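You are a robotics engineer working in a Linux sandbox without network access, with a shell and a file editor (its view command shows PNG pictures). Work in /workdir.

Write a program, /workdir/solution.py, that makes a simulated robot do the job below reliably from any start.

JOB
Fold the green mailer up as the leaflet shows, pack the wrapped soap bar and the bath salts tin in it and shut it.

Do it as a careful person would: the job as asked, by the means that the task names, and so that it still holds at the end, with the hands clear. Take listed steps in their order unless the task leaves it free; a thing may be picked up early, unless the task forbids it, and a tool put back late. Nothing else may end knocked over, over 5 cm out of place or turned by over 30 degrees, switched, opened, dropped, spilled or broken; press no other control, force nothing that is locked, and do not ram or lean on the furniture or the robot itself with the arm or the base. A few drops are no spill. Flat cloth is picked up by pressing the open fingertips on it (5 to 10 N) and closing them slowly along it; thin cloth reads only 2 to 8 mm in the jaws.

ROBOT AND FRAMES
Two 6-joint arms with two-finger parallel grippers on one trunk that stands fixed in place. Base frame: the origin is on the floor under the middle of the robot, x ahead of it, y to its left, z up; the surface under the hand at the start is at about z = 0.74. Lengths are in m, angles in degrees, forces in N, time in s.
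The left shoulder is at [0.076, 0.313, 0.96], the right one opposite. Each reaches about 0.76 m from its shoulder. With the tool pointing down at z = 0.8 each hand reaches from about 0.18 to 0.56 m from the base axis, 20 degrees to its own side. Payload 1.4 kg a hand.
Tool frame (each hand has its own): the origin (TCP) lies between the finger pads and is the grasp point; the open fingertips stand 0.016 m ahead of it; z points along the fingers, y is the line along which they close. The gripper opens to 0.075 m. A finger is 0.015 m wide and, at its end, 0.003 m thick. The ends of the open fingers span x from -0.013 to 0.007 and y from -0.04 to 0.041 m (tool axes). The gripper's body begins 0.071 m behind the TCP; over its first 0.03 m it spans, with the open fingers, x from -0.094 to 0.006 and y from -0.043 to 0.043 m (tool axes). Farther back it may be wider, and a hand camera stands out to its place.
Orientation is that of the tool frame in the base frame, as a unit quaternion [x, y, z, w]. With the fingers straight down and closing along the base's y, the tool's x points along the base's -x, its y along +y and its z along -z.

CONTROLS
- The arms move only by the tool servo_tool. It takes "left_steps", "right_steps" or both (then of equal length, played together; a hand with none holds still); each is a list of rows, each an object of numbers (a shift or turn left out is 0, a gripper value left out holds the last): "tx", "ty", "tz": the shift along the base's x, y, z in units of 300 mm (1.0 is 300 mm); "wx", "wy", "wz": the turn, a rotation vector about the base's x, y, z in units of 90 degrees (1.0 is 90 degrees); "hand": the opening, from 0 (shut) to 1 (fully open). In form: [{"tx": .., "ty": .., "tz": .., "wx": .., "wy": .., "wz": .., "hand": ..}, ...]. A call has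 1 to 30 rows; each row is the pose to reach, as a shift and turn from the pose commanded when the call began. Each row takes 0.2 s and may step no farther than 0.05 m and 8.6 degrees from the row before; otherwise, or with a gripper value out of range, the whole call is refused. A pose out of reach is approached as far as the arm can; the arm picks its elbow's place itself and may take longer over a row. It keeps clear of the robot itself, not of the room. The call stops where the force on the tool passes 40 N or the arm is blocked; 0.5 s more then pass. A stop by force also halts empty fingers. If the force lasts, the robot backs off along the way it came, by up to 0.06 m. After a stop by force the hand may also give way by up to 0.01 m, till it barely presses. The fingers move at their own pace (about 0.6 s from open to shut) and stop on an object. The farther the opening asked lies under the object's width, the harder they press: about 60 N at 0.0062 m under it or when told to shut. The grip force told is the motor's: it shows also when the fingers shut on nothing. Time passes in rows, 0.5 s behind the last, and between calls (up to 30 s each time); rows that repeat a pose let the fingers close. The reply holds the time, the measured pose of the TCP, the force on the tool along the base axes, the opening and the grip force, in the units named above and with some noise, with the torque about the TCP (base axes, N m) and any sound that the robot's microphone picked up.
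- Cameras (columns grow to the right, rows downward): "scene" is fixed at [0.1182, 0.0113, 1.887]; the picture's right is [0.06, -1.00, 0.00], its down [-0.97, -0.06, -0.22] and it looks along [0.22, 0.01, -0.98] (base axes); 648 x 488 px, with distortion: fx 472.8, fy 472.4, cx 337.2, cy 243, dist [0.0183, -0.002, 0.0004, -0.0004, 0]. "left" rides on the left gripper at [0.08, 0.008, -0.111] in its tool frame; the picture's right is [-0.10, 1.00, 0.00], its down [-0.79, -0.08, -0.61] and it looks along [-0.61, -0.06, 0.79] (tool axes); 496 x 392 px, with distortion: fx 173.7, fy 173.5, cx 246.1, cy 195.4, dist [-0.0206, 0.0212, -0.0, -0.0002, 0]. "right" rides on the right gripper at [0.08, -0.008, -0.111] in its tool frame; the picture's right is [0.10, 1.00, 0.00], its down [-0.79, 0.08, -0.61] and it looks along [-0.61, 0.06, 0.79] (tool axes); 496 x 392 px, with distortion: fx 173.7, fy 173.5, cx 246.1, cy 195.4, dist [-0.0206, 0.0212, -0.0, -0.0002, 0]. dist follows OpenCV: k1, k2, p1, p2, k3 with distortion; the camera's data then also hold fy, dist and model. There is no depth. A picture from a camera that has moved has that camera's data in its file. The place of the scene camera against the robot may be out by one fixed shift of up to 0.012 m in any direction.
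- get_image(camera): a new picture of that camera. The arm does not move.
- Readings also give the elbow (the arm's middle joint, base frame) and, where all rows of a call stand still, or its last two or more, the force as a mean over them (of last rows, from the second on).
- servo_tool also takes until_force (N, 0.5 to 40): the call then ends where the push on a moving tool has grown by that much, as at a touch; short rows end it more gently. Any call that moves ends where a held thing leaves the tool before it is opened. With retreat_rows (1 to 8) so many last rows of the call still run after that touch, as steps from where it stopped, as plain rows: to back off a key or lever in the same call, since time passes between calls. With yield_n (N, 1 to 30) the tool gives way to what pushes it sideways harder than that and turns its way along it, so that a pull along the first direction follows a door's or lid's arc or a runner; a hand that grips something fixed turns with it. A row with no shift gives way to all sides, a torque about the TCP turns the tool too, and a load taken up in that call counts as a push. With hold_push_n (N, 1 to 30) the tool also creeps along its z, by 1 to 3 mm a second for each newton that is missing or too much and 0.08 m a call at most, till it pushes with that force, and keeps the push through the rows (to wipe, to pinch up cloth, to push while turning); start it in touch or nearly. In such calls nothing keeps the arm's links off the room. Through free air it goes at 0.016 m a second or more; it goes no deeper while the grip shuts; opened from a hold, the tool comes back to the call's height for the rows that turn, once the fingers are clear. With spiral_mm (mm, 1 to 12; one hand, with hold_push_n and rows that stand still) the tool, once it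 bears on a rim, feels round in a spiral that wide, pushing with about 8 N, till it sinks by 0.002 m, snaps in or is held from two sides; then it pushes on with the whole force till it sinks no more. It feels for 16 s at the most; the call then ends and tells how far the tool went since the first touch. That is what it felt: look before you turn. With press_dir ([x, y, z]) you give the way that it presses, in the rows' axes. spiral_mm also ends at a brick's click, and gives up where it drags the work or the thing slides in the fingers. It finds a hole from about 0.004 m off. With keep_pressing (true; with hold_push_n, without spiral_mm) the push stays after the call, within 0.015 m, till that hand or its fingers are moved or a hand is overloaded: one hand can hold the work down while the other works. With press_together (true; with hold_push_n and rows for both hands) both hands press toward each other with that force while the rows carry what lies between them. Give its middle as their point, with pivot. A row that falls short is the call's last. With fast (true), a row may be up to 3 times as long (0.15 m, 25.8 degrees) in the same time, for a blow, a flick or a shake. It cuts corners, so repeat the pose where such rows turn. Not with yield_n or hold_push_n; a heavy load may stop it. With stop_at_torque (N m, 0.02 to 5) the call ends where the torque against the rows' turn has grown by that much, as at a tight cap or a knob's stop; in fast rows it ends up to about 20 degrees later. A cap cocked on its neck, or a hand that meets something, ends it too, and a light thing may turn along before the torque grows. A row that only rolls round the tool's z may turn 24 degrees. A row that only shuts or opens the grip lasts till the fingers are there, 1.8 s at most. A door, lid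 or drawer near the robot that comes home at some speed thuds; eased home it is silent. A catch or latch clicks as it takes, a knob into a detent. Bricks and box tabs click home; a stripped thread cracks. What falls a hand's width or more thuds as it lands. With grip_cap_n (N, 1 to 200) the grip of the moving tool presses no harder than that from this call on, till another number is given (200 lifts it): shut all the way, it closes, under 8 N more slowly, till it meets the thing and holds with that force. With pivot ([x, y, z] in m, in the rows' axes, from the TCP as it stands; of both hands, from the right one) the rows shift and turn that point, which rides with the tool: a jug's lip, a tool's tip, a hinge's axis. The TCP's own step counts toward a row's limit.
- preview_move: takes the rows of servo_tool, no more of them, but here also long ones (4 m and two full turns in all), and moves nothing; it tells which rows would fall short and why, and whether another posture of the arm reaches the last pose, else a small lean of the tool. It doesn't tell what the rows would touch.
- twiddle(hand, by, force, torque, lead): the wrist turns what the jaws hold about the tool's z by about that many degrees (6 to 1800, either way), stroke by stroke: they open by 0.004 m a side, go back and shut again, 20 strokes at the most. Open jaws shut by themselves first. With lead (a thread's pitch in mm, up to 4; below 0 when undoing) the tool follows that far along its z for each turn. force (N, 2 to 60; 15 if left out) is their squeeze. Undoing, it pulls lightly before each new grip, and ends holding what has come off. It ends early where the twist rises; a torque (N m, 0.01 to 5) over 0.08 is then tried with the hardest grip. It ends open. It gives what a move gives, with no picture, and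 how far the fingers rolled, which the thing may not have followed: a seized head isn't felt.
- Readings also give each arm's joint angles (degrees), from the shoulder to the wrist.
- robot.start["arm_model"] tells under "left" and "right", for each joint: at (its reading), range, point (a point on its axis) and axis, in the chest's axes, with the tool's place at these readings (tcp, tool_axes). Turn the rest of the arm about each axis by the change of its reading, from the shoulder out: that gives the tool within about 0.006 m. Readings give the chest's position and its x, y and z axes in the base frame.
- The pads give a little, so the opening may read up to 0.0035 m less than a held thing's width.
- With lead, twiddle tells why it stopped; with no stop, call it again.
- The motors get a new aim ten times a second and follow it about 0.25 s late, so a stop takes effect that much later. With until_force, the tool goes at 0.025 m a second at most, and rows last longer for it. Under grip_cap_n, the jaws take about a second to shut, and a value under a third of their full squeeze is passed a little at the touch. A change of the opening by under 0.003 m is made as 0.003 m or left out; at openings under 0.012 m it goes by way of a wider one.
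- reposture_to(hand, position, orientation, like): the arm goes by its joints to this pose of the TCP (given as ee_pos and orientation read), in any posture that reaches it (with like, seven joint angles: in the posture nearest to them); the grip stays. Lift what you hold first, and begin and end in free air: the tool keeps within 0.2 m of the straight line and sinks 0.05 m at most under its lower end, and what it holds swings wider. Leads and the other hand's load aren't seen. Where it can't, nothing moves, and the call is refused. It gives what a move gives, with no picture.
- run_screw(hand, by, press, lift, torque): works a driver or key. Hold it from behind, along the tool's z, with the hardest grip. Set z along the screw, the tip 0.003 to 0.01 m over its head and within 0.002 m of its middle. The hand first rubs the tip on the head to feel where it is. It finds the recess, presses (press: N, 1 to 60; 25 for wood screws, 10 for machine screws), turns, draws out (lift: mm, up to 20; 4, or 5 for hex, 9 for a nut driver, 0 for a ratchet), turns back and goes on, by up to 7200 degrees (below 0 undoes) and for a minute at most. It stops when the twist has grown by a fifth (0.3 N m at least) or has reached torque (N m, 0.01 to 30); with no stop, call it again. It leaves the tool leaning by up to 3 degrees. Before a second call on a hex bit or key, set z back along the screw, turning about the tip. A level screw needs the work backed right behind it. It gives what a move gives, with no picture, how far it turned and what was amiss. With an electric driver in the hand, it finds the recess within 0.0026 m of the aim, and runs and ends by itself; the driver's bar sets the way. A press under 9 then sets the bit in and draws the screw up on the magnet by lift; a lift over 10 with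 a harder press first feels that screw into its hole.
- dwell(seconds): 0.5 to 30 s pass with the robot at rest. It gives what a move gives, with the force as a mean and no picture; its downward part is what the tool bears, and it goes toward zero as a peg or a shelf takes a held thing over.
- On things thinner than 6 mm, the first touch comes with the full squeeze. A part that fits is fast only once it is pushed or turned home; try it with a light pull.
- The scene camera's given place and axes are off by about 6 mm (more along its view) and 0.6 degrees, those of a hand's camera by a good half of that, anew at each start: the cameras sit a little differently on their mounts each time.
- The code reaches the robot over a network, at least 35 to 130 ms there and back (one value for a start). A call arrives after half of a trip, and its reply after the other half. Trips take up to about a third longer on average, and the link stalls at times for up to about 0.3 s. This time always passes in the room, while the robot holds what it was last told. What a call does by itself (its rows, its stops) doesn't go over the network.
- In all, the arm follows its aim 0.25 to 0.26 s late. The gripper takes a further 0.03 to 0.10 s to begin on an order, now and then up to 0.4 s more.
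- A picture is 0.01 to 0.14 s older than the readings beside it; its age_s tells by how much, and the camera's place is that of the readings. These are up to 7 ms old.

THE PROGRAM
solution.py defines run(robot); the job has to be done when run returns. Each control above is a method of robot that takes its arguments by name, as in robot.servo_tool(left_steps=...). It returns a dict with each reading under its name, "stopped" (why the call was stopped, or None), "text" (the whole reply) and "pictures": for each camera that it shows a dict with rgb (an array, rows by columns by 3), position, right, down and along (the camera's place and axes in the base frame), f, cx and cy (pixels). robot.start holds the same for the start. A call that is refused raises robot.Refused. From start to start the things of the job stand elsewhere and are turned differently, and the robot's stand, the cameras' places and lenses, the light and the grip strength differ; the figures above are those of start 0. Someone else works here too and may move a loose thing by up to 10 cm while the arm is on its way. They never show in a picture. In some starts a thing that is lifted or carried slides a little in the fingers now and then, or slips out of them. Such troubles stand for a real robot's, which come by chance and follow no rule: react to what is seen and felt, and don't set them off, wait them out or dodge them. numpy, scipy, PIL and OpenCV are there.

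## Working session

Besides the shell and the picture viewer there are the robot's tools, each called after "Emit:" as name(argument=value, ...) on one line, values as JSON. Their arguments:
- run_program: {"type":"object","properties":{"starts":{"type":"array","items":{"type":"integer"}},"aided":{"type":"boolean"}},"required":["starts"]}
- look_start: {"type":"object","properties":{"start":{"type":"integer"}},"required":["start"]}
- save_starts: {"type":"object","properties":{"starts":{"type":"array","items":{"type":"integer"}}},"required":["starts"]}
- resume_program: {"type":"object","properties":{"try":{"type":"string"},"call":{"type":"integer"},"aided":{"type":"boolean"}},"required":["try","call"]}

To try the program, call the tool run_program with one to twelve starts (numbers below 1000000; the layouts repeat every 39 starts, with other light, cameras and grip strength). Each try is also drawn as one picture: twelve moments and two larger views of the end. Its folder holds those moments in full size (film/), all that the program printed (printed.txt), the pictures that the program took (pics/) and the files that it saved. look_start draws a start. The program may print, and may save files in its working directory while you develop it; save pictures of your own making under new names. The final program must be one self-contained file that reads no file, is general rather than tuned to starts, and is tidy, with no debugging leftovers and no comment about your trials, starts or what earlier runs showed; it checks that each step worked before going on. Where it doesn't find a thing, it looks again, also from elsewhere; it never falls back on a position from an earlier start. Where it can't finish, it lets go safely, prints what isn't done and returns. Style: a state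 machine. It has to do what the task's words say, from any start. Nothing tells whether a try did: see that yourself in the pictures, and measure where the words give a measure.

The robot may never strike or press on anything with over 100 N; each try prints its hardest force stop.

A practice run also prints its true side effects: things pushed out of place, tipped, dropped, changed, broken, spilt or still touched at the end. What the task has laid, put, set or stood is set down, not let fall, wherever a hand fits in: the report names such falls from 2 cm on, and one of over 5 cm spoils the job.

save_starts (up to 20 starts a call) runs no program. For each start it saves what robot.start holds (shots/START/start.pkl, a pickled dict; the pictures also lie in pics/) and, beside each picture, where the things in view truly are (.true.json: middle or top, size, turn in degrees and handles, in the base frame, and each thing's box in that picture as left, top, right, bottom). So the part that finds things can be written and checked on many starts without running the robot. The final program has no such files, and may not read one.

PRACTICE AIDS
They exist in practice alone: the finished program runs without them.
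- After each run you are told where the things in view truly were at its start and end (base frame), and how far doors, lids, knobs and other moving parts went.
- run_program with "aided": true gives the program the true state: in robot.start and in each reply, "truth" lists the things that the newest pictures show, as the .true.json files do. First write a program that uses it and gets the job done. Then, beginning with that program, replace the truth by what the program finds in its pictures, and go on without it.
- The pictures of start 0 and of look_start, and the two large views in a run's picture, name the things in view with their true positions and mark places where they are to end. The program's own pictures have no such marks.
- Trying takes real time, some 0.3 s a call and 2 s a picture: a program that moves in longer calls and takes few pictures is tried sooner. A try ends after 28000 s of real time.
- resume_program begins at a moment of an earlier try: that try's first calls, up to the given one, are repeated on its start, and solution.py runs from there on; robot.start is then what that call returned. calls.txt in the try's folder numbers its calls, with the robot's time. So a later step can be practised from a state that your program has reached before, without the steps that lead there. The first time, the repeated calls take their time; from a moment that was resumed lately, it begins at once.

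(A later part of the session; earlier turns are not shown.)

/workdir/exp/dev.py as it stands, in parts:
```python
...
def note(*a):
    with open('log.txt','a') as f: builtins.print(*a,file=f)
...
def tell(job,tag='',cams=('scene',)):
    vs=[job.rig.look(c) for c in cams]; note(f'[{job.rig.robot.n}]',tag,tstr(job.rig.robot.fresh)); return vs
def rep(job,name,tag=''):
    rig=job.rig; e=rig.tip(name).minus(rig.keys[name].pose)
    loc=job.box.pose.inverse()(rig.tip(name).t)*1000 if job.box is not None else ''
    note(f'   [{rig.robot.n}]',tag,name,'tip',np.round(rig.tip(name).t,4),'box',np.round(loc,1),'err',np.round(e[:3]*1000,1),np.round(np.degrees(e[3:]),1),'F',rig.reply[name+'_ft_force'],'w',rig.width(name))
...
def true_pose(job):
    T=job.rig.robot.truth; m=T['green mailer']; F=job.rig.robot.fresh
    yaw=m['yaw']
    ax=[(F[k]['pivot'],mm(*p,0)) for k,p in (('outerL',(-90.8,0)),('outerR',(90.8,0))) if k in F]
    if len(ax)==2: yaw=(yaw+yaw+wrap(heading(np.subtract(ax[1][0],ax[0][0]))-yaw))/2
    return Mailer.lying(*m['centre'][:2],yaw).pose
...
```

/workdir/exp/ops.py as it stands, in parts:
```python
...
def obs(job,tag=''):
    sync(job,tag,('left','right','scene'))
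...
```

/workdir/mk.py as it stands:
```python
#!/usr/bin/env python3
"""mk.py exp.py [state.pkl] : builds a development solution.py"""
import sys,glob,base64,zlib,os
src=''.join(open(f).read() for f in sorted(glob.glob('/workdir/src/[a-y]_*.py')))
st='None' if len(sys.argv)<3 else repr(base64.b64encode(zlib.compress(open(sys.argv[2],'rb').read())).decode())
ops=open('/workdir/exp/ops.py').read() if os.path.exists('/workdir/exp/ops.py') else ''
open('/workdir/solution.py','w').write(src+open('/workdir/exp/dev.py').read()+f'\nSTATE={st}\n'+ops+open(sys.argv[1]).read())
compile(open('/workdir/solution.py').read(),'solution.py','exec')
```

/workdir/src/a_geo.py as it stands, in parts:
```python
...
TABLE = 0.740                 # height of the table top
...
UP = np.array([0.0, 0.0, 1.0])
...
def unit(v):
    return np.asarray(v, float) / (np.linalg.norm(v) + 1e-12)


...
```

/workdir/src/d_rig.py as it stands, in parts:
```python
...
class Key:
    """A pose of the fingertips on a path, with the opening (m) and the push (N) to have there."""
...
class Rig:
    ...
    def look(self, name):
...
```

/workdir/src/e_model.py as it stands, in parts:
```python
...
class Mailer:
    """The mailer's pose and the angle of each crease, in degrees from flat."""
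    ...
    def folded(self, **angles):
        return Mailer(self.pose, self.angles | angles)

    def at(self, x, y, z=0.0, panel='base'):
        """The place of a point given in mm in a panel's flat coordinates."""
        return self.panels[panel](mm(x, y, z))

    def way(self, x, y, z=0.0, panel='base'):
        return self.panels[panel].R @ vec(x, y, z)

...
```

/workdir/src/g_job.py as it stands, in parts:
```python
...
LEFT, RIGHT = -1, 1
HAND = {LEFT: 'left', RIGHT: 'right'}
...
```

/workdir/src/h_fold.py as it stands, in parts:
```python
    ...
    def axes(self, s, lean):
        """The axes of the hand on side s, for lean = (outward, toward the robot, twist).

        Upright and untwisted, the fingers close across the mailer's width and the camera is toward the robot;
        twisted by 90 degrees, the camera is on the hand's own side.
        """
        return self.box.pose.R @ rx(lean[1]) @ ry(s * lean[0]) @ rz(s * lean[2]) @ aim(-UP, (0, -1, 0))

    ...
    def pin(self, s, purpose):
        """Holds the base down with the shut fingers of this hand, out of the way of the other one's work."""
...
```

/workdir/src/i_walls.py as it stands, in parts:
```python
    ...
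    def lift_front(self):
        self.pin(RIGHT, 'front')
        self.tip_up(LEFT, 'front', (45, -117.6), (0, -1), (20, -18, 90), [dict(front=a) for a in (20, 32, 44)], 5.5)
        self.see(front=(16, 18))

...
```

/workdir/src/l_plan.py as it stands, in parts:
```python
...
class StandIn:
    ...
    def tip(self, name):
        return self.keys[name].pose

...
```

```bash
cd /workdir && ./lg 180 zzz 26 | head -70; ./lg 180 zzz 13 | head -40; ./lg 150 zzz 8 | grep -v "TEXT\|off the" | tail -60
```

```text
== /workdir/runs/087_start26
table near 0.20500000000000002 far [0.73 0.71 0.71 0.71 0.71 0.72 0.72 0.9  0.9  0.9  0.9  0.9  0.9  0.9  0.9  0.8  0.79] shift [-0.0001  0.0012  0.      0.      0.      0.0035]
   soap [0.523 0.311 0.74 ] err [-1.9 -4. ]
   tin [ 0.4675 -0.248   0.74  ] err [0.7 0.2]
SAVED call 37 t=44.5 surveyed
hover soap 0.69 [ 0.     -0.0015  0.      0.      0.      0.    ]
hover soap 0.69 [-0.0045  0.0015  0.      0.      0.     -0.0349]
hover tin 0.69 [-0.0045  0.      0.      0.      0.      0.    ]
hover tin 0.7 [-0.0015  0.0045  0.      0.      0.      0.    ]
[60] SEE M [0.391, -0.011, 0.741] yaw 45.0 tilt 0 
      off the expected pose [ 0. -0. -0.]
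PLACE [0.38  0.    0.741] -85.99999999991401 cramped True gap 0.38951767006674887
[65] SEE M [0.39, -0.02, 0.741] yaw 13.0 tilt 0 
      off the expected pose [  1.5 -10.9  -2.2]
[70] SEE M [0.389, -0.025, 0.741] yaw -10.0 tilt 0 
      off the expected pose [  2.  -10.3   7.1]
[75] SEE M [0.393, -0.024, 0.741] yaw -38.0 tilt 0 
      off the expected pose [ 7.6 -7.8  2.1]
[80] SEE M [0.398, -0.022, 0.741] yaw -68.0 tilt 0 
      off the expected pose [ 13.1 -11.3  -0.2]
[85] SEE M [0.405, -0.002, 0.741] yaw -79.0 tilt 0 
      off the expected pose [24.9  0.6  6.9]
[90] SEE M [0.396, -0.005, 0.741] yaw -82.0 tilt 0 
      off the expected pose [15.9 -2.4  4.3]
[95] SEE M [0.39, -0.005, 0.741] yaw -83.0 tilt 0 
      off the expected pose [ 9.9 -2.5  3. ]
[100] SEE M [0.387, -0.005, 0.741] yaw -84.0 tilt 0 
      off the expected pose [ 6.9 -2.5  2.1]
[105] SEE M [0.386, -0.005, 0.741] yaw -84.0 tilt 0 
      off the expected pose [ 5.9 -2.5  2.1]
[109] SEE M [0.386, -0.005, 0.741] yaw -84.0 tilt 0 
STEP lift the front wall 1
SAVED call 109 t=167.9 
[113] SEE M [0.386, -0.005, 0.741] yaw -84.0 tilt 0 
[119] SEE M [0.386, -0.005, 0.741] yaw -84.0 tilt 0 
STEP lift the front wall 2
SAVED call 119 t=184.5 
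[125] SEE M [0.386, -0.005, 0.741] yaw -84.0 tilt 0 front=5
STEP lift the front wall 3
SAVED call 125 t=196.6 
[131] SEE M [0.387, -0.005, 0.741] yaw -85.0 tilt 0 front=16
PLACE [0.38  0.    0.741] -85.99999999991401 cramped False gap 0.008435152971671949
STEP lift the lid 1
SAVED call 131 t=208.7 
[136] SEE M [0.39, -0.002, 0.741] yaw -85.0 tilt 0 front=16
[142] SEE M [0.39, -0.002, 0.741] yaw -85.0 tilt 0 front=16
STEP lift the lid 2
SAVED call 142 t=229.3 
[148] SEE M [0.39, -0.002, 0.741] yaw -85.0 tilt 0 front=16
STEP lift the lid 3
SAVED call 148 t=241.9 
[154] SEE M [0.39, -0.002, 0.741] yaw -85.0 tilt 0 front=16
STEP lift the lid 4
SAVED call 154 t=254.6 
[160] SEE M [0.391, -0.002, 0.741] yaw -85.0 tilt 0 front=16
STEP lift the lid 5
SAVED call 160 t=267.4 
[166] SEE M [0.391, -0.002, 0.741] yaw -85.0 tilt 0 front=16
GIVE UP it did not work in several tries
SAVED call 174 t=296.8 end
== /workdir/runs/087_start13
table near 0.255 far [0.7  0.69 0.69 0.68 0.9  0.9  0.9  0.9  0.9  0.9  0.9  0.9  0.9  0.85 0.84 0.86 0.84] shift [-0.0039  0.0028  0.      0.      0.     -0.0083]
   soap [0.731 0.083 0.74 ] err [-3.8 -0.7]
   tin [ 0.5725 -0.356   0.74  ] err [-1.6  3. ]
SAVED call 37 t=43.8 surveyed
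hover soap 0.16 [-0.0135  0.      0.      0.      0.      0.1047]
TROUBLE the soap had been moved
[53] SEE M [0.477, -0.067, 0.741] yaw -56.0 tilt 0 
      off the expected pose [-0.  0.  0.]
hover soap 0.16 [-0.0135  0.      0.      0.      0.      0.1571]
TROUBLE the soap had been moved
[75] SEE M [0.477, -0.067, 0.741] yaw -56.0 tilt 0 
      off the expected pose [0. 0. 0.]
hover soap 0.16 [-0.0135  0.      0.      0.      0.      0.1047]
TROUBLE the soap had been moved
[97] SEE M [0.477, -0.067, 0.741] yaw -56.0 tilt 0 
      off the expected pose [0. 0. 0.]
hover soap 0.17 [-0.0135 -0.0015  0.      0.      0.      0.1571]
TROUBLE the soap had been moved
[119] SEE M [0.477, -0.067, 0.741] yaw -56.0 tilt 0 
      off the expected pose [0. 0. 0.]
hover soap 0.17 [-0.012   0.      0.      0.      0.      0.1047]
TROUBLE the soap had been moved
[141] SEE M [0.477, -0.067, 0.741] yaw -56.0 tilt 0 
      off the expected pose [0. 0. 0.]
hover soap 0.19 [-0.012   0.      0.      0.      0.      0.1571]
TROUBLE the soap had been moved
[163] SEE M [0.477, -0.067, 0.741] yaw -56.0 tilt 0 
      off the expected pose [0. 0. 0.]
hover soap 0.18 [-0.012   0.      0.      0.      0.      0.1571]
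TROUBLE the soap had been moved
[185] SEE M [0.477, -0.067, 0.741] yaw -56.0 tilt 0 
      off the expected pose [0. 0. 0.]
hover soap 0.18 [-0.0135  0.      0.      0.      0.      0.1571]
TROUBLE the soap had been moved
[207] SEE M [0.477, -0.067, 0.741] yaw -56.0 tilt 0 
      off the expected pose [0. 0. 0.]
hover soap 0.18 [-0.012   0.      0.      0.      0.      0.1571]
TROUBLE the soap had been moved
[229] SEE M [0.477, -0.067, 0.741] yaw -56.0 tilt 0 
== /workdir/runs/087_start8
table near 0.20500000000000002 far [0.7  0.7  0.7  0.71 0.71 0.9  0.9  0.9  0.9  0.9  0.9  0.9  0.81 0.8  0.8  0.82 0.8 ] shift [-0.0035 -0.0009  0.  
   soap [0.57  0.137 0.74 ] err [-0.8 -2. ]
   tin [ 0.5735 -0.349   0.74  ] err [ 0.4 -0.9]
SAVED call 37 t=43.8 surveyed
hover soap 0.65 [-0.0015 -0.0015  0.      0.      0.      0.    ]
hover soap 0.59 [-0.006   0.      0.      0.      0.      0.0175]
hover tin 0.68 [-0.006  0.     0.     0.     0.     0.   ]
hover tin 0.71 [-0.0015  0.0015  0.      0.      0.      0.    ]
[60] SEE M [0.437, -0.01, 0.741] yaw -93.0 tilt 0 
PLACE [0.38  0.    0.741] -85.99999999991401 cramped False gap 0.06082355454035457
TROUBLE a move was stopped: stopped in row 21 (left hand): the force on the tool passed its limit at 40 N 
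[72] SEE M [0.431, -0.008, 0.741] yaw -92.0 tilt 0 
PLACE [0.38  0.    0.741] -85.99999999991401 cramped False gap 0.05387602773934316
TROUBLE a move was stopped: out of reach
[90] SEE M [0.419, 0.003, 0.741] yaw -94.0 tilt 0 
PLACE [0.38  0.    0.741] -85.99999999991401 cramped False gap 0.04459406056249472
TROUBLE a move was stopped: stopped in row 13 (left hand): the force on the tool passed its limit at 46 N 
[108] SEE M [0.419, 0.003, 0.741] yaw -94.0 tilt 0 
PLACE [0.38  0.    0.741] -85.99999999991401 cramped False gap 0.04459406056249472
TROUBLE a move was stopped: stopped in row 20 (left hand): the force on the tool passed its limit at 40 N 
[126] SEE M [0.415, 0.004, 0.741] yaw -93.0 tilt 0 
PLACE [0.38  0.    0.741] -85.99999999991401 cramped False gap 0.03987785058252985
TROUBLE a move was stopped: out of reach
[144] SEE M [0.411, 0.001, 0.741] yaw -94.0 tilt 0 
PLACE [0.38  0.    0.741] -85.99999999991401 cramped False gap 0.03813776976361659
TROUBLE a move was stopped: stopped in row 13 (right hand): the force on the tool passed its limit at 54 N 
[162] SEE M [0.411, 0.001, 0.741] yaw -94.0 tilt 0 
PLACE [0.38  0.    0.741] -85.99999999991401 cramped False gap 0.03813776976361659
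TROUBLE a move was stopped: out of reach
[180] SEE M [0.41, 0.003, 0.741] yaw -93.0 tilt 0 
PLACE [0.38  0.    0.741] -85.99999999991401 cramped False gap 0.03551027607240557
TROUBLE a move was stopped: out of reach
[198] SEE M [0.405, 0.002, 0.741] yaw -94.0 tilt 0 
PLACE [0.38  0.    0.741] -85.99999999991401 cramped False gap 0.034244927689694775
TROUBLE a move was stopped: stopped in row 13 (left hand): the force on the tool passed its limit at 62 N 
[216] SEE M [0.405, 0.002, 0.741] yaw -94.0 tilt 0 
PLACE [0.38  0.    0.741] -85.99999999991401 cramped False gap 0.034244927689694775
TROUBLE a move was stopped: out of reach
[234] SEE M [0.417, 0.013, 0.741] yaw -90.0 tilt 0 
PLACE [0.38  0.    0.741] -85.99999999991401 cramped False gap 0.037464008035001876
TROUBLE a move was stopped: stopped in row 13 (left hand): the force on the tool passed its limit at 51 N 
[252] SEE M [0.417, 0.016, 0.741] yaw -91.0 tilt 0 
PLACE [0.38  0.    0.741] -85.99999999991401 cramped False gap 0.03889422184514587
TROUBLE a move was stopped: stopped in row 20 (left hand): the force on the tool passed its limit at 40 N 
[270] SEE M [0.413, 0.015, 0.741] yaw -90.0 tilt 0 
PLACE [0.38  0.    0.741] -85.99999999991401 cramped False gap 0.03392396111892623
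TROUBLE a move was stopped: out of reach
[288] SEE M [0.404, 0.006, 0.741] yaw -90.0 tilt 0 
PLACE [0.38  0.    0.741] -85.99999999991401 cramped False gap 0.025500513010429167
TROUBLE a move was stopped: stopped in row 15 (right hand): the force on the tool passed its limit at 57 N 
[306] SEE M [0.404, 0.006, 0.741] yaw -90.0 tilt 0 
PLACE [0.38  0.    0.741] -85.99999999991401 cramped False gap 0.025500513010429167
TROUBLE a move was stopped: out of reach
GIVE UP a move was stopped: out of reach
SAVED call 321 t=417.3 end
```

```bash
cd /workdir && diff <(sed -n '/def tip_up/,/def on_face/p' old/src_085/h_fold.py) <(sed -n '/def tip_up/,/def on_face/p' src/h_fold.py); grep -n "tip_up" -A2 old/src_085/i_*.py old/src_085/j_*.py | head -30; grep -n "^PINS" -A2 old/src_085/*.py; ls runs/087_start5 | head -30; cat tmp/mont.py
```

```text
16c16
<         self.go(s, [key(foot + 0.06 * UP, gap + 9, speed=None), key(foot + 0.012 * UP, gap + 9, speed=0.1),
---
>         self.go(s, [key(foot + 0.07 * UP, gap + 9, speed=None), key(foot + 0.012 * UP, gap + 9, speed=0.1),
20c20,21
<                     key(path[-1], 6, speed=0.1), key(path[-1], 30, speed=0.1)])
---
>                     key(path[-1], 6, speed=0.1), key(path[-1], 30, speed=0.1),
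>                     key(path[-1] + 0.04 * UP, 45, speed=None), self.ready(s)])
calls.txt
film
film.png
log.txt
pics
printed.txt
see_0060.pkl
see_0066.pkl
see_0071.pkl
see_0076.pkl
see_0081.pkl
see_0085.pkl
see_0089.pkl
see_0095.pkl
see_0101.pkl
see_0107.pkl
see_0113.pkl
see_0119.pkl
solution.py
state_101.pkl
state_107.pkl
state_113.pkl
state_127.pkl
state_37.pkl
state_85.pkl
state_95.pkl
import sys,cv2,numpy as np,glob,os
# mont.py out cols scale files...
out,cols,sc=sys.argv[1],int(sys.argv[2]),float(sys.argv[3]); fs=sys.argv[4:]
ims=[]
for f in fs:
    crop=None
    if ':' in f: f,c=f.split(':'); crop=list(map(int,c.split(',')))
    im=cv2.imread(f)
    if crop: im=im[crop[1]:crop[3],crop[0]:crop[2]]
    im=cv2.resize(im,None,fx=sc,fy=sc,interpolation=cv2.INTER_CUBIC if sc>1 else cv2.INTER_AREA)
    cv2.putText(im,os.path.basename(f)[:-4],(4,16),0,0.5,(0,0,255),1); ims.append(im)
H=max(i.shape[0] for i in ims); W=max(i.shape[1] for i in ims)
ims=[cv2.copyMakeBorder(i,0,H-i.shape[0],0,W-i.shape[1],0) for i in ims]
while len(ims)%cols: ims.append(np.zeros_like(ims[0]))
cv2.imwrite(out,np.vstack([np.hstack(ims[i:i+cols]) for i in range(0,len(ims),cols)]))
```

```bash
cd /workdir && cat > exp/e71.py <<'E'
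def main(job):
    s=LEFT; self=job
    job.pin(RIGHT,'front')
    go=job.go
    def go2(s,keys,**k):
        go(s,keys,**k); rep(job,HAND[s]); rep(job,'right'); tell(job,'',('left',))
    job.go=go2
    job.lift_front()
    del job.go
E
./mk.py exp/e71.py runs/087_start5/state_85.pkl
```

```text
(no output)
```

Emit:
resume_program(try="087_start5", call=85, aided=true)

```text
start 5: the program ran to its end; ended at 142 s after 13 calls; force stops 0; side effects: pillow box is still touched; picture: runs/088_start5/film.png
truly, at the start (base frame, m): green mailer middle [0.339, 0.135, 0.741], turned -120.0 degrees; wrapped soap bar middle [0.478, 0.261, 0.751], turned 83.0 degrees; green mailer inside top [0.343, 0.133, 0.742], turned -120.0 degrees; bath salts tin middle [0.578, -0.073, 0.749], turned -6.0 degrees; green mailer left front ear middle [0.321, 0.276, 0.741], turned to -0.0 degrees (shut 90.0, open 0.0); green mailer front wall middle [0.264, 0.178, 0.741], turned to -0.0 degrees (shut 90.0, open 0.0); green mailer left outer wall middle [0.4, 0.241, 0.741], turned to -0.0 degrees (shut 90.0, open 0.0); green mailer left wall top middle [0.416, 0.27, 0.741], turned to 0.0 degrees (shut 90.0, open 0.0); green mailer left inner wall middle [0.433, 0.298, 0.741], turned to -0.0 degrees (shut 90.0, open 0.0); green mailer left back ear middle [0.47, 0.191, 0.741], turned to 0.0 degrees (shut 90.0, open 0.0); green mailer back wall middle [0.415, 0.092, 0.741], turned to 0.0 degrees (shut 90.0, open 0.0); green mailer right front ear middle [0.209, 0.079, 0.741], turned to -0.0 degrees (shut 90.0, open 0.0); green mailer right outer wall middle [0.279, 0.029, 0.741], turned to -0.0 degrees (shut 90.0, open 0.0); leaflet middle [0.626, -0.365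, 0.873], turned -77.0 degrees; green mailer right wall top middle [0.262, 0.0, 0.741], turned to -0.0 degrees (shut 90.0, open 0.0); green mailer left lid wing middle [0.543, 0.14, 0.741], turned to 0.0 degrees (shut 90.0, open 0.0)
truly, at the end (base frame, m): green mailer middle [0.395, 0.001, 0.741], turned -88.0 degrees; wrapped soap bar middle [0.516, 0.454, 0.749], turned 4.0 degrees; green mailer inside top [0.399, 0.001, 0.742], turned -88.0 degrees; bath salts tin middle [0.369, -0.472, 0.749], turned -10.0 degrees; green mailer back wall middle [0.482, 0.004, 0.741], turned to 0.0 degrees (shut 90.0, open 0.0); green mailer right back ear middle [0.484, -0.109, 0.741], turned to 0.0 degrees (shut 90.0, open 0.0); green mailer right outer wall middle [0.399, -0.121, 0.741], turned to 0.0 degrees (shut 90.0, open 0.0); green mailer left back ear middle [0.478, 0.117, 0.741], turned to 0.0 degrees (shut 90.0, open 0.0); green mailer left inner wall middle [0.39, 0.189, 0.741], turned to 0.2 degrees (shut 90.0, open 0.0); green mailer lid middle [0.568, 0.006, 0.741], turned to -0.0 degrees (shut 90.0, open 0.0); green mailer front wall middle [0.309, -0.001, 0.741], turned to -0.0 degrees (shut 90.0, open 0.0); green mailer left wall top middle [0.391, 0.157, 0.741], turned to -0.2 degrees (shut 90.0, open 0.0); green mailer left outer wall middle [0.392, 0.123, 0.741], turned to 0.0 degrees (shut 90.0, open 0.0); green mailer right wall top middle [0.4, -0.154, 0.741], turned to -0.2 degrees (shut 90.0, open 0.0); green mailer left front ear middle [0.307, 0.112, 0.741], turned to 0.0 degrees (shut 90.0, open 0.0); green mailer right lid wing middle [0.572, -0.1, 0.741], turned to 0.0 degrees (shut 90.0, open 0.0)
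truly, parts that move: green mailer left front ear turns from 90 (shut) to 0 (open) degrees: -0 at the start, -0 to -0 on the way, 0 at the end; green mailer front wall turns from 90 (shut) to 0 (open) degrees: -0 at the start, -0 to 0.1 on the way, -0 at the end; green mailer left outer wall turns from 90 (shut) to 0 (open) degrees: -0 at the start, -0 to -0 on the way, 0 at the end; green mailer left wall top turns from 90 (shut) to 0 (open) degrees: 0 at the start, -0.2 to 0 on the way, -0.2 at the end; green mailer left inner wall turns from 90 (shut) to 0 (open) degrees: -0 at the start, -0 to 0.2 on the way, 0.2 at the end; green mailer left back ear turns from 90 (shut) to 0 (open) degrees: 0 at the start, 0 to 0 on the way, 0 at the end; green mailer back wall turns from 90 (shut) to 0 (open) degrees: 0 at the start, -0.1 to 0 on the way, 0 at the end; green mailer right front ear turns from 90 (shut) to 0 (open) degrees: -0 at the start, -0 to -0 on the way, 0 at the end
```

```bash
cd /workdir && cat runs/088_start5/log.txt | cut -c1-200; ls runs/088_start5/pics; rm -f tmp/m.png; ./last 2 1.4 '*left' 4
```

```text
[89] SEE M [0.395, 0.001, 0.741] yaw -88.0 tilt 0 
   [90]  left tip [0.2539 0.0442 0.744 ] box [ -44.1 -128.5    3. ] err [-1.1 -1.   2. ] [-0.1  0.3 -0.2] F [-1.0, -0.3, 7.2] w 0.0
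   [90]  right tip [0.4258 0.0174 0.7391] box [-8.  41.7 -1.9] err [-2.  -6.1 -2.9] [-1.5  1.3 -0.7] F [-2.3, -2.1, 21.8] w 0.0
[91]  M [0.395, 0.001, 0.741] yaw -88.0 tilt 0 
   [92]  left tip [0.2659 0.0466 0.7443] box [ -45.8 -116.4    3.3] err [3.1 0.9 2.3] [ 0.2 -0.4  0.2] F [-8.6, 3.0, 3.8] w 0.0
   [92]  right tip [0.4259 0.0174 0.7391] box [-8.  41.8 -1.9] err [-1.9 -6.1 -2.9] [-1.5  1.3 -0.7] F [-1.8, -2.4, 22.2] w 0.0
[93]  M [0.395, 0.001, 0.741] yaw -88.0 tilt 0 
   [94]  left tip [0.3432 0.1944 0.8484] box [-189.2  -31.2  107.4] err [-1.1 -0.8 -2.6] [ 0.2  0.2 -0.8] F [-3.5, -0.6, -0.3] w 0.0
   [94]  right tip [0.4259 0.0175 0.7392] box [-8.  41.8 -1.8] err [-1.9 -6.1 -2.8] [-1.3  1.3 -0.7] F [-2.3, -2.7, 22.3] w 0.0
[95]  M [0.395, 0.001, 0.741] yaw -88.0 tilt 0 
[98] SEE M [0.395, 0.001, 0.741] yaw -88.0 tilt 0 
SAVED call 98 t=141.7 end
103_scene.json
103_scene.png
105_left.json
105_left.png
106_right.json
106_right.png
107_scene.json
107_scene.png
109_left.json
109_left.png
111_left.json
111_left.png
114_left.json
114_left.png
115_left.json
115_left.png
116_right.json
116_right.png
117_scene.json
117_scene.png
```

View /workdir/tmp/m.png

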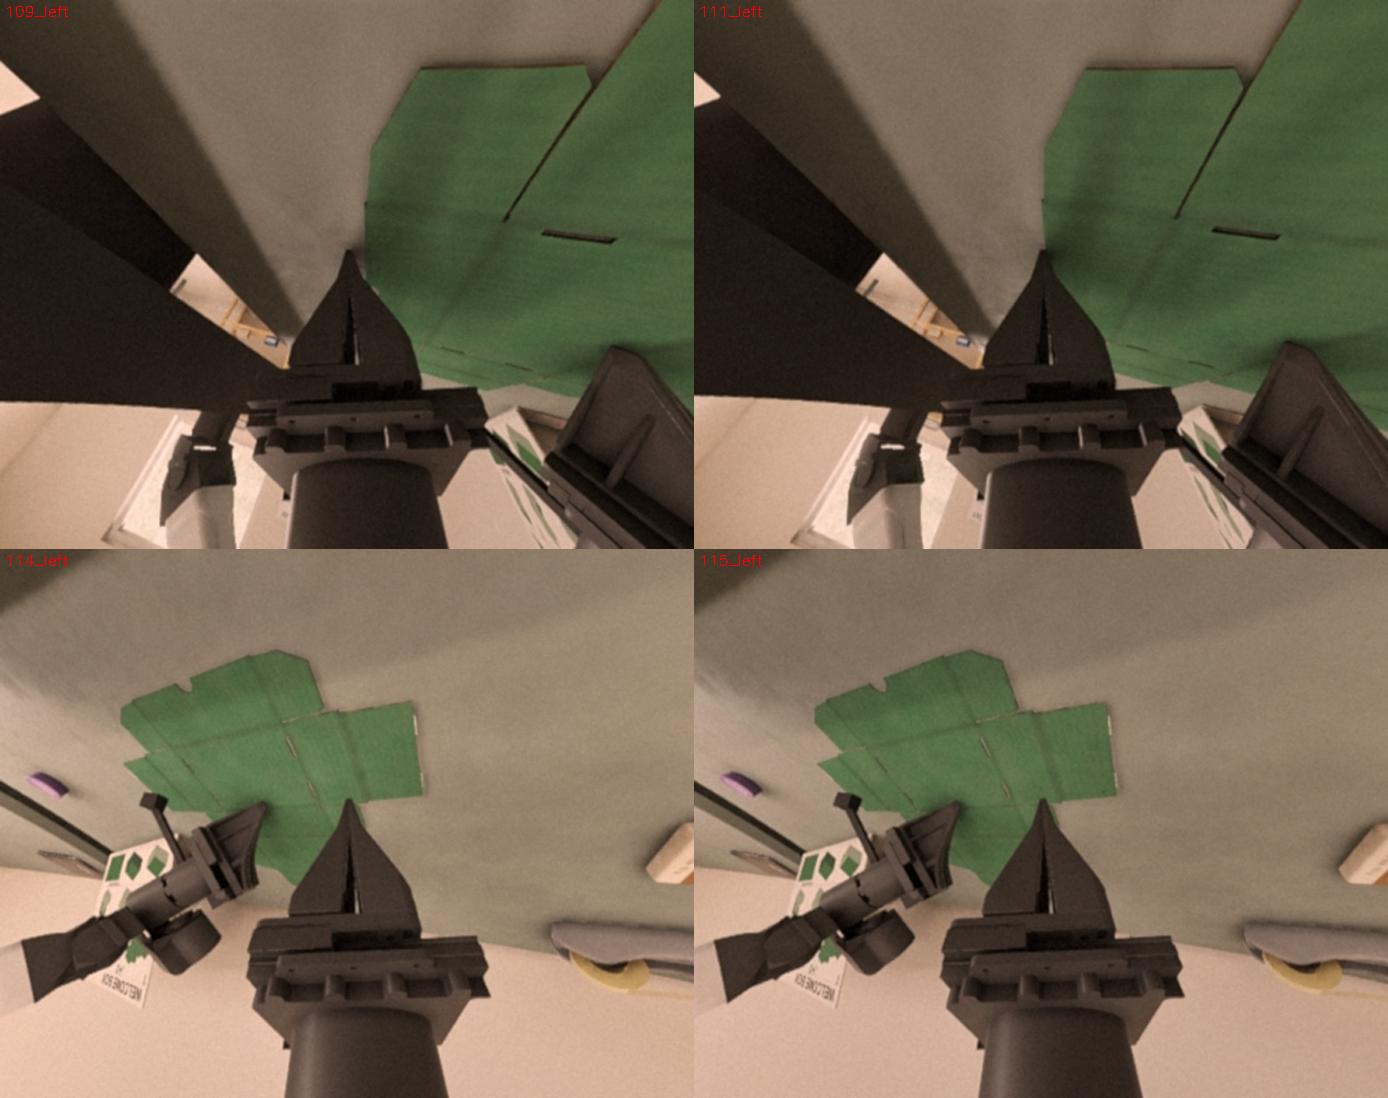

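```bash
cd /workdir && grep -n "tip_up" old/src_085/*.py exp/*.py | cut -c1-260 | tail -30; grep -n "PINS" old/src_085/g*.py -A2 | head -5; sed -n '/def tip_up/,/def on_face/p' old/src_085/h_fold.py | head -8
```

```text
old/src_085/h_fold.py:42:    def tip_up(self, s, panel, edge, normal, lean, stages, force):
exp/e13.py:8:    tip_up(job,'left','wingL',(-135.5,185),(0,-1,0),45,pitch=15); tell(job,'released',('left','scene'))
exp/e17.py:4:    tip_up(job,-1,'back','wingL',(-104,215.6),(-0.345,0.938),lean(b,-1,-8,24,70),45,5,gap0=11,away=(-70,10,30))
exp/e20.py:6:    job.tip_up(s,'back','wingR',(s*104,215.6),(s*0.345,0.938),(-8,24,70),40,5)
exp/e33.py:8:    job.tip_up(s,'back','wingR',(s*104,215.6),(s*0.345,0.938),(-8,24,70),40,5)
exp/e35.py:6:    job.tip_up(s,'back','wingR',(s*104,215.6),(s*0.345,0.938),(-8,24,70),40,5)
exp/e37.py:5:        job.tip_up(s,'front',(45,-117.6),(0,-1),(20,-18,90),[dict(front=a) for a in (20,32,44)],5.5); sync(job,'front up',('right',))
exp/e37.py:10:        job.tip_up(s,'wingR',(104,215.6),(0.345,0.938),(-4,24,70),[dict(back=a/4,lid=a) for a in (20,35,50)],5); obs(job,'lid up')
exp/e40.py:5:        job.tip_up(s,'wingR',(104,215.6),(0.345,0.938),(8,25,70),[dict(back=a/4,lid=a) for a in (20,35,50)],5); obs(job,'lid up')
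exp/e44.py:10:        job.tip_up(s,'innerR',(217,-30),(1,0),(-20,10,0),[dict(topR=a/2,innerR=a/2) for a in (20,35,50)],5); obs(job,'flap up')
exp/e57.py:12:        job.tip_up(s,'innerL',(217,-30),(1,0),(-20,10,0),[dict(topL=a/2,innerL=a/2) for a in (20,35,50)],5); obs(job,'flap up')
exp/e62.py:7:        job.tip_up(s,'innerR',(217,-30),(1,0),(-20,10,0),[dict(topR=a/2,innerR=a/2) for a in (20,35,50)],5)
    def tip_up(self, s, panel, edge, normal, lean, stages, force):
        """Bends an edge up off the table by friction: the overhanging fingers push against it and rise quickly.

        stages are the creases' angles on the way.
        """
        box, R = self.box, self.axes(s, lean)
        out = box.way(*unit((s * normal[0], normal[1], 0)))
```

```bash
cd /workdir && cat > exp/e72.py <<'E'
def trial(self,s,panel,edge,normal,lean,stage,force,down,hold=0.5,speed=0.07):
    box, R = self.box, self.axes(s, lean)
    out = box.way(*unit((s * normal[0], normal[1], 0)))
    def key(point, gap, push=0.0, down=0.0, speed=0.03, wait=0):
        return Key(point + out * gap / 1000, R, 0.0, -push * out - down * UP, wait, speed)
    now = box.at(s * edge[0], edge[1], 0, panel); below = (now[2] - TABLE - 0.002) * UP
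    foot=now-below; top=box.folded(**stage).at(s * edge[0], edge[1], 0, panel) - below
    loc=lambda: np.round([(self.rig.tip(HAND[s]).t-now)@out*1000,(self.rig.tip(HAND[s]).t[2]-TABLE)*1000],1)
    self.go(s,[key(foot+0.03*UP,11,speed=None),key(foot+0.012*UP,11,speed=0.1),key(foot,10),key(foot,10,0,down)]); a=loc()
    self.go(s,[key(foot,2,force,down),key(foot,2,force,hold,wait=1)]); b=loc()
    self.go(s,[key(top,2,force,speed=speed)]); c=loc()
    self.rig.look(HAND[s]); T=self.rig.robot.fresh
    note(lean,'F',force,'down',down,'hold',hold,a,b,c,{k:T[k]['now'] for k in stage if k in T})
    self.go(s,[key(top,20,speed=0.1),key(foot+0.03*UP,20,speed=0.1)])
def main(job):
    job.pin(RIGHT,'front')
    job.go(LEFT,job.key(LEFT,45,-130,70,(20,-18,90)))
    for lean in ((20,-18,90),(20,0,90),(20,10,90),(5,-18,90),(5,-8,90),(5,0,90),(5,10,90),(5,20,90)):
        for down in (3,7):
            trial(job,LEFT,'front',(45,-117.6),(0,-1),lean,dict(front=12),5.5,down)
    obs(job)
E
./mk.py exp/e72.py runs/087_start5/state_85.pkl
```

```text
(no output)
```

Emit:
resume_program(try="087_start5", call=85, aided=true)

```text
start 5: the program ran to its end; ended at 220 s after 75 calls; force stops 0; side effects: pillow box is still touched; picture: runs/089_start5/film.png
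truly, at the start (base frame, m): green mailer middle [0.339, 0.135, 0.741], turned -120.0 degrees; wrapped soap bar middle [0.478, 0.261, 0.751], turned 83.0 degrees; green mailer inside top [0.343, 0.133, 0.742], turned -120.0 degrees; bath salts tin middle [0.578, -0.073, 0.749], turned -6.0 degrees; green mailer left front ear middle [0.321, 0.276, 0.741], turned to -0.0 degrees (shut 90.0, open 0.0); green mailer front wall middle [0.264, 0.178, 0.741], turned to -0.0 degrees (shut 90.0, open 0.0); green mailer left outer wall middle [0.4, 0.241, 0.741], turned to -0.0 degrees (shut 90.0, open 0.0); green mailer left wall top middle [0.416, 0.27, 0.741], turned to 0.0 degrees (shut 90.0, open 0.0); green mailer left inner wall middle [0.433, 0.298, 0.741], turned to -0.0 degrees (shut 90.0, open 0.0); green mailer left back ear middle [0.47, 0.191, 0.741], turned to 0.0 degrees (shut 90.0, open 0.0); green mailer back wall middle [0.415, 0.092, 0.741], turned to 0.0 degrees (shut 90.0, open 0.0); green mailer right front ear middle [0.209, 0.079, 0.741], turned to -0.0 degrees (shut 90.0, open 0.0); green mailer right outer wall middle [0.279, 0.029, 0.741], turned to -0.0 degrees (shut 90.0, open 0.0); leaflet middle [0.626, -0.365, 0.873], turned -77.0 degrees; green mailer right wall top middle [0.262, 0.0, 0.741], turned to -0.0 degrees (shut 90.0, open 0.0); green mailer left lid wing middle [0.543, 0.14, 0.741], turned to 0.0 degrees (shut 90.0, open 0.0)
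truly, at the end (base frame, m): green mailer middle [0.399, 0.002, 0.741], turned -90.0 degrees; wrapped soap bar middle [0.516, 0.454, 0.749], turned 4.0 degrees; green mailer inside top [0.403, 0.002, 0.742], turned -90.0 degrees; bath salts tin middle [0.369, -0.472, 0.749], turned -10.0 degrees; green mailer back wall middle [0.486, 0.003, 0.741], turned to 0.0 degrees (shut 90.0, open 0.0); green mailer front wall middle [0.313, 0.001, 0.741], turned to -0.0 degrees (shut 90.0, open 0.0); green mailer left front ear middle [0.313, 0.115, 0.741], turned to 0.0 degrees (shut 90.0, open 0.0); green mailer right back ear middle [0.486, -0.11, 0.741], turned to 0.1 degrees (shut 90.0, open 0.0); green mailer right outer wall middle [0.4, -0.12, 0.741], turned to 0.0 degrees (shut 90.0, open 0.0); green mailer left back ear middle [0.484, 0.116, 0.741], turned to 0.0 degrees (shut 90.0, open 0.0); green mailer lid middle [0.572, 0.004, 0.741], turned to -0.0 degrees (shut 90.0, open 0.0); green mailer left outer wall middle [0.398, 0.124, 0.741], turned to 0.0 degrees (shut 90.0, open 0.0); green mailer right wall top middle [0.401, -0.153, 0.741], turned to -0.1 degrees (shut 90.0, open 0.0); green mailer right lid wing middle [0.574, -0.102, 0.741], turned to 0.0 degrees (shut 90.0, open 0.0); green mailer right front ear middle [0.315, -0.112, 0.741], turned to 0.0 degrees (shut 90.0, open 0.0); green mailer left wall top middle [0.398, 0.157, 0.741], turned to -0.2 degrees (shut 90.0, open 0.0)
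truly, parts that move: green mailer left front ear turns from 90 (shut) to 0 (open) degrees: -0 at the start, -0 to -0 on the way, 0 at the end; green mailer front wall turns from 90 (shut) to 0 (open) degrees: -0 at the start, -0 to 7.9 on the way, -0 at the end; green mailer left outer wall turns from 90 (shut) to 0 (open) degrees: -0 at the start, -0 to -0 on the way, 0 at the end; green mailer left wall top turns from 90 (shut) to 0 (open) degrees: 0 at the start, -0.2 to 0 on the way, -0.2 at the end; green mailer left inner wall turns from 90 (shut) to 0 (open) degrees: -0 at the start, -0 to 0.2 on the way, 0.2 at the end; green mailer left back ear turns from 90 (shut) to 0 (open) degrees: 0 at the start, 0 to 0 on the way, 0 at the end; green mailer back wall turns from 90 (shut) to 0 (open) degrees: 0 at the start, 0 to 0 on the way, 0 at the end; green mailer right front ear turns from 90 (shut) to 0 (open) degrees: -0 at the start, -0 to -0 on the way, 0 at the end
```

```bash
cd /workdir && ./lg
```

```text
== /workdir/runs/089_start5
[89] SEE M [0.395, 0.001, 0.741] yaw -88.0 tilt 0 
(20, -18, 90) F 5.5 down 3 hold 0.5 [11.2  4.2] [-1.   3.9] [-32.7  18.9] {'front': -0.0}
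(20, -18, 90) F 5.5 down 7 hold 0.5 [11.   3.6] [0.1 4. ] [-2.8  9.7] {'front': 4.2}
(20, 0, 90) F 5.5 down 3 hold 0.5 [11.7  4.6] [-0.8  5.1] [-2.5 13. ] {'front': 6.9}
(20, 0, 90) F 5.5 down 7 hold 0.5 [11.8  4.3] [-1.4  5. ] [-3.4 11.9] {'front': 1.0}
(20, 10, 90) F 5.5 down 3 hold 0.5 [12.3  5.6] [-1.2  6.4] [-3.4 12.6] {'front': 5.6}
(20, 10, 90) F 5.5 down 7 hold 0.5 [13.2  4.8] [-1.6  6.3] [-25.2  25.1] {'front': 0.9}
(5, -18, 90) F 5.5 down 3 hold 0.5 [11.9  2.7] [-1.2  2.7] [-4.3 11.2] {'front': 7.9}
(5, -18, 90) F 5.5 down 7 hold 0.5 [10.9  2. ] [-2.1  3.1] [-29.9  14.9] {'front': -0.0}
(5, -8, 90) F 5.5 down 3 hold 0.5 [11.4  2.9] [-2.8  3.6] [-27.6  19.2] {'front': -0.0}
(5, -8, 90) F 5.5 down 7 hold 0.5 [12.2  2.5] [-2.5  3.4] [-26.7  19.5] {'front': -0.0}
(5, 0, 90) F 5.5 down 3 hold 0.5 [11.1  3. ] [-3.7  3.6] [-25.6  20.7] {'front': -0.0}
(5, 0, 90) F 5.5 down 7 hold 0.5 [12.2  2.5] [-4.3  3.5] [-24.5  22.7] {'front': -0.0}
(5, 10, 90) F 5.5 down 3 hold 0.5 [11.   3.7] [-4.8  4.8] [-22.1  25.8] {'front': -0.0}
(5, 10, 90) F 5.5 down 7 hold 0.5 [12.8  3. ] [-4.4  4.7] [-22.4  23.7] {'front': -0.0}
Traceback (most recent call last):
  File "solution.py", line 1793, in run
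    try: main(job)
         ~~~~^^^^^
  File "solution.py", line 1849, in main
    trial(job,LEFT,'front',(45,-117.6),(0,-1),lean,dict(front=12),5.5,down)
    ~~~~~^^^^^^^^^^^^^^^^^^^^^^^^^^^^^^^^^^^^^^^^^^^^^^^^^^^^^^^^^^^^^^^^^^
  File "solution.py", line 1838, in trial
    self.go(s,[key(foot+0.03*UP,11,speed=None),key(foot+0.012*UP,11,speed=0.1),key(foot,10),key(foot,10,0,down)]); a=loc()
    ~~~~~~~^^^^^^^^^^^^^^^^^^^^^^^^^^^^^^^^^^^^^^^^^^^^^^^^^^^^^^^^^^^^^^^^^^^^^^^^^^^^^^^^^^^^^^^^^^^^^^^^^^^^^^
  File "solution.py", line 935, in go
    self.rig.move(**{HAND[s]: keys}, **more)
    ~~~~~~~~~~~~~^^^^^^^^^^^^^^^^^^^^^^^^^^^
  File "solution.py", line 376, in move
    orders = {name: self.orders(name, r + r[-1:] * settle) for name, r in rows.items()}
                    ~~~~~~~~~~~^^^^^^^^^^^^^^^^^^^^^^^^^^^
  File "solution.py", line 364, in orders
    raise Trouble(f'the {name} hand cannot reach {np.round(pose.t, 3)}')
<run_path>.Trouble: the left hand cannot reach [0.254 0.045 0.746]

SAVED call 160 t=220.4 end
```

```bash
cd /workdir && cat > exp/e73.py <<'E'
def trial(self,s,panel,edge,normal,lean,stage,force,down,opening,hold=0.5,speed=0.07):
    box, R = self.box, self.axes(s, lean)
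    out = box.way(*unit((s * normal[0], normal[1], 0)))
    across=R[:,1]*np.sign(R[:,1]@out)*opening/2000
    def key(point, gap, push=0.0, down=0.0, speed=0.03, wait=0):
        return Key(point + out * gap / 1000-across, R, opening/1000, -push * out - down * UP, wait, speed)
    now = box.at(s * edge[0], edge[1], 0, panel); below = (now[2] - TABLE - 0.002) * UP
    foot=now-below; top=box.folded(**stage).at(s * edge[0], edge[1], 0, panel) - below
    loc=lambda: np.round([(self.rig.tip(HAND[s]).t+across-now)@out*1000,(self.rig.tip(HAND[s]).t[2]+across[2]-TABLE)*1000],1)
    self.go(s,[key(foot+0.03*UP,9,speed=None),key(foot+0.012*UP,9,speed=0.1),key(foot,8),key(foot,8,0,down)]); a=loc()
    self.go(s,[key(foot,0,force,down),key(foot,0,force,hold,wait=1)]); b=loc()
    self.go(s,[key(top,0,force,speed=speed)]); c=loc()
    self.rig.look(HAND[s]); T=self.rig.robot.fresh
    note(lean,opening,'F',force,'down',down,'hold',hold,a,b,c,{k:T[k]['now'] for k in stage if k in T},T['green mailer']['centre'],T['green mailer']['yaw'])
    self.go(s,[key(top,20,speed=0.1),key(foot+0.03*UP,20,speed=0.1)])
    self.box=Mailer(self.shift@true_pose(self),self.box.angles)
def main(job):
    job.pin(RIGHT,'front')
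    job.go(LEFT,job.key(LEFT,45,-130,70,(20,-18,90)))
    for lean,op in (((20,8,90),45),((5,8,90),45),((0,8,90),45),((10,5,90),70),((10,14,90),30)):
        for force,down in ((5.5,4),(3,4),(4,7)):
            try: trial(job,LEFT,'front',(45,-117.6),(0,-1),lean,dict(front=12),force,down,op)
            except Trouble as t: note(lean,t)
    obs(job)
E
./mk.py exp/e73.py runs/087_start5/state_85.pkl
```

```text
(no output)
```

Emit:
resume_program(try="087_start5", call=85, aided=true)

```text
start 5: the program ran to its end; ended at 225 s after 83 calls; force stops 0; side effects: pillow box is still touched; picture: runs/090_start5/film.png
truly, at the start (base frame, m): green mailer middle [0.339, 0.135, 0.741], turned -120.0 degrees; wrapped soap bar middle [0.478, 0.261, 0.751], turned 83.0 degrees; green mailer inside top [0.343, 0.133, 0.742], turned -120.0 degrees; bath salts tin middle [0.578, -0.073, 0.749], turned -6.0 degrees; green mailer left front ear middle [0.321, 0.276, 0.741], turned to -0.0 degrees (shut 90.0, open 0.0); green mailer front wall middle [0.264, 0.178, 0.741], turned to -0.0 degrees (shut 90.0, open 0.0); green mailer left outer wall middle [0.4, 0.241, 0.741], turned to -0.0 degrees (shut 90.0, open 0.0); green mailer left wall top middle [0.416, 0.27, 0.741], turned to 0.0 degrees (shut 90.0, open 0.0); green mailer left inner wall middle [0.433, 0.298, 0.741], turned to -0.0 degrees (shut 90.0, open 0.0); green mailer left back ear middle [0.47, 0.191, 0.741], turned to 0.0 degrees (shut 90.0, open 0.0); green mailer back wall middle [0.415, 0.092, 0.741], turned to 0.0 degrees (shut 90.0, open 0.0); green mailer right front ear middle [0.209, 0.079, 0.741], turned to -0.0 degrees (shut 90.0, open 0.0); green mailer right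 outer wall middle [0.279, 0.029, 0.741], turned to -0.0 degrees (shut 90.0, open 0.0); leaflet middle [0.626, -0.365, 0.873], turned -77.0 degrees; green mailer right wall top middle [0.262, 0.0, 0.741], turned to -0.0 degrees (shut 90.0, open 0.0); green mailer left lid wing middle [0.543, 0.14, 0.741], turned to 0.0 degrees (shut 90.0, open 0.0)
truly, at the end (base frame, m): green mailer middle [0.398, 0.002, 0.741], turned -89.0 degrees; wrapped soap bar middle [0.516, 0.454, 0.749], turned 4.0 degrees; green mailer inside top [0.402, 0.002, 0.742], turned -89.0 degrees; bath salts tin middle [0.369, -0.472, 0.749], turned -10.0 degrees; green mailer back wall middle [0.485, 0.003, 0.741], turned to 0.0 degrees (shut 90.0, open 0.0); green mailer front wall middle [0.311, 0.001, 0.741], turned to -0.0 degrees (shut 90.0, open 0.0); green mailer left front ear middle [0.311, 0.115, 0.741], turned to 0.0 degrees (shut 90.0, open 0.0); green mailer right back ear middle [0.484, -0.11, 0.741], turned to 0.1 degrees (shut 90.0, open 0.0); green mailer right outer wall middle [0.399, -0.12, 0.741], turned to 0.0 degrees (shut 90.0, open 0.0); green mailer left back ear middle [0.482, 0.116, 0.741], turned to 0.0 degrees (shut 90.0, open 0.0); green mailer lid middle [0.571, 0.004, 0.741], turned to -0.0 degrees (shut 90.0, open 0.0); green mailer left outer wall middle [0.397, 0.124, 0.741], turned to 0.0 degrees (shut 90.0, open 0.0); green mailer right wall top middle [0.399, -0.153, 0.741], turned to -0.1 degrees (shut 90.0, open 0.0); green mailer right lid wing middle [0.573, -0.102, 0.741], turned to 0.0 degrees (shut 90.0, open 0.0); green mailer right front ear middle [0.314, -0.112, 0.741], turned to 0.0 degrees (shut 90.0, open 0.0); green mailer left wall top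 middle [0.396, 0.158, 0.741], turned to -0.2 degrees (shut 90.0, open 0.0)
truly, parts that move: green mailer left front ear turns from 90 (shut) to 0 (open) degrees: -0 at the start, -0 to -0 on the way, 0 at the end; green mailer front wall turns from 90 (shut) to 0 (open) degrees: -0 at the start, -0 to 9.5 on the way, -0 at the end; green mailer left outer wall turns from 90 (shut) to 0 (open) degrees: -0 at the start, -0 to -0 on the way, 0 at the end; green mailer left wall top turns from 90 (shut) to 0 (open) degrees: 0 at the start, -0.2 to 0 on the way, -0.2 at the end; green mailer left inner wall turns from 90 (shut) to 0 (open) degrees: -0 at the start, -0 to 0.2 on the way, 0.2 at the end; green mailer left back ear turns from 90 (shut) to 0 (open) degrees: 0 at the start, 0 to 0 on the way, 0 at the end; green mailer back wall turns from 90 (shut) to 0 (open) degrees: 0 at the start, 0 to 0 on the way, 0 at the end; green mailer right front ear turns from 90 (shut) to 0 (open) degrees: -0 at the start, -0 to -0 on the way, 0 at the end
```

```bash
cd /workdir && ./lg
```

```text
== /workdir/runs/090_start5
[89] SEE M [0.395, 0.001, 0.741] yaw -88.0 tilt 0 
(20, 8, 90) 45 F 5.5 down 4 hold 0.5 [10.5  4.7] [-3.   5.9] [-5.3 12.6] {'front': 5.3} [0.395, 0.001, 0.741] -88.0
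(20, 8, 90) 45 F 3 down 4 hold 0.5 [10.8  4.9] [6.9 4.7] [-14.4  18.2] {'front': 0.2} [0.395, 0.001, 0.741] -88.0
(20, 8, 90) 45 F 4 down 7 hold 0.5 [12.2  4.2] [-2.1  6. ] [-20.   22.3] {'front': 1.2} [0.395, 0.001, 0.741] -88.0
(5, 8, 90) 45 F 5.5 down 4 hold 0.5 [8.  3.1] [-3.1  4.5] [-5.5 12. ] {'front': 7.1} [0.396, 0.001, 0.741] -88.0
(5, 8, 90) 45 F 3 down 4 hold 0.5 [10.6  3.1] [-1.   4.1] [-11.   17.5] {'front': 1.0} [0.396, 0.001, 0.741] -88.0
(5, 8, 90) 45 F 4 down 7 hold 0.5 [11.3  2.8] [-1.4  4.4] [-3.7 11.7] {'front': 6.8} [0.396, 0.001, 0.741] -88.0
(0, 8, 90) 45 F 5.5 down 4 hold 0.5 [10.1  2.7] [-2.1  4. ] [-4.3 12.7] {'front': 6.9} [0.396, 0.002, 0.741] -88.0
(0, 8, 90) 45 F 3 down 4 hold 0.5 [9.6 2.8] [-0.9  3.6] [-10.   16.7] {'front': 0.7} [0.396, 0.002, 0.741] -88.0
(0, 8, 90) 45 F 4 down 7 hold 0.5 [12.3  2.1] [-1.9  3.8] [-4.2 12.4] {'front': 7.8} [0.396, 0.002, 0.741] -89.0
(10, 5, 90) 70 F 5.5 down 4 hold 0.5 [10.2  3.1] [-1.7  4.6] [-3.1 12.8] {'front': 7.1} [0.396, 0.002, 0.741] -89.0
(10, 5, 90) 70 F 3 down 4 hold 0.5 [10.7  3.1] [-0.5  3.9] [-14.6  18.8] {'front': 1.2} [0.396, 0.002, 0.741] -89.0
(10, 5, 90) 70 F 4 down 7 hold 0.5 [10.7  2.5] [-1.2  4.1] [-2.4 14.3] {'front': 9.5} [0.396, 0.002, 0.741] -89.0
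(10, 14, 90) 30 F 5.5 down 4 hold 0.5 [10.3  4.3] [-3.3  5.8] [-24.9  28. ] {'front': -0.0} [0.397, 0.002, 0.741] -89.0
(10, 14, 90) 30 F 3 down 4 hold 0.5 [10.1  4.5] [-1.   5.3] [-12.6  20.1] {'front': -0.0} [0.397, 0.002, 0.741] -89.0
(10, 14, 90) 30 F 4 down 7 hold 0.5 [12.   3.8] [-2.2  5.8] [-16.6  22.8] {'front': -0.0} [0.398, 0.002, 0.741] -89.0
[168]  M [0.398, 0.002, 0.741] yaw -89.0 tilt 0 
SAVED call 168 t=224.7 end
```

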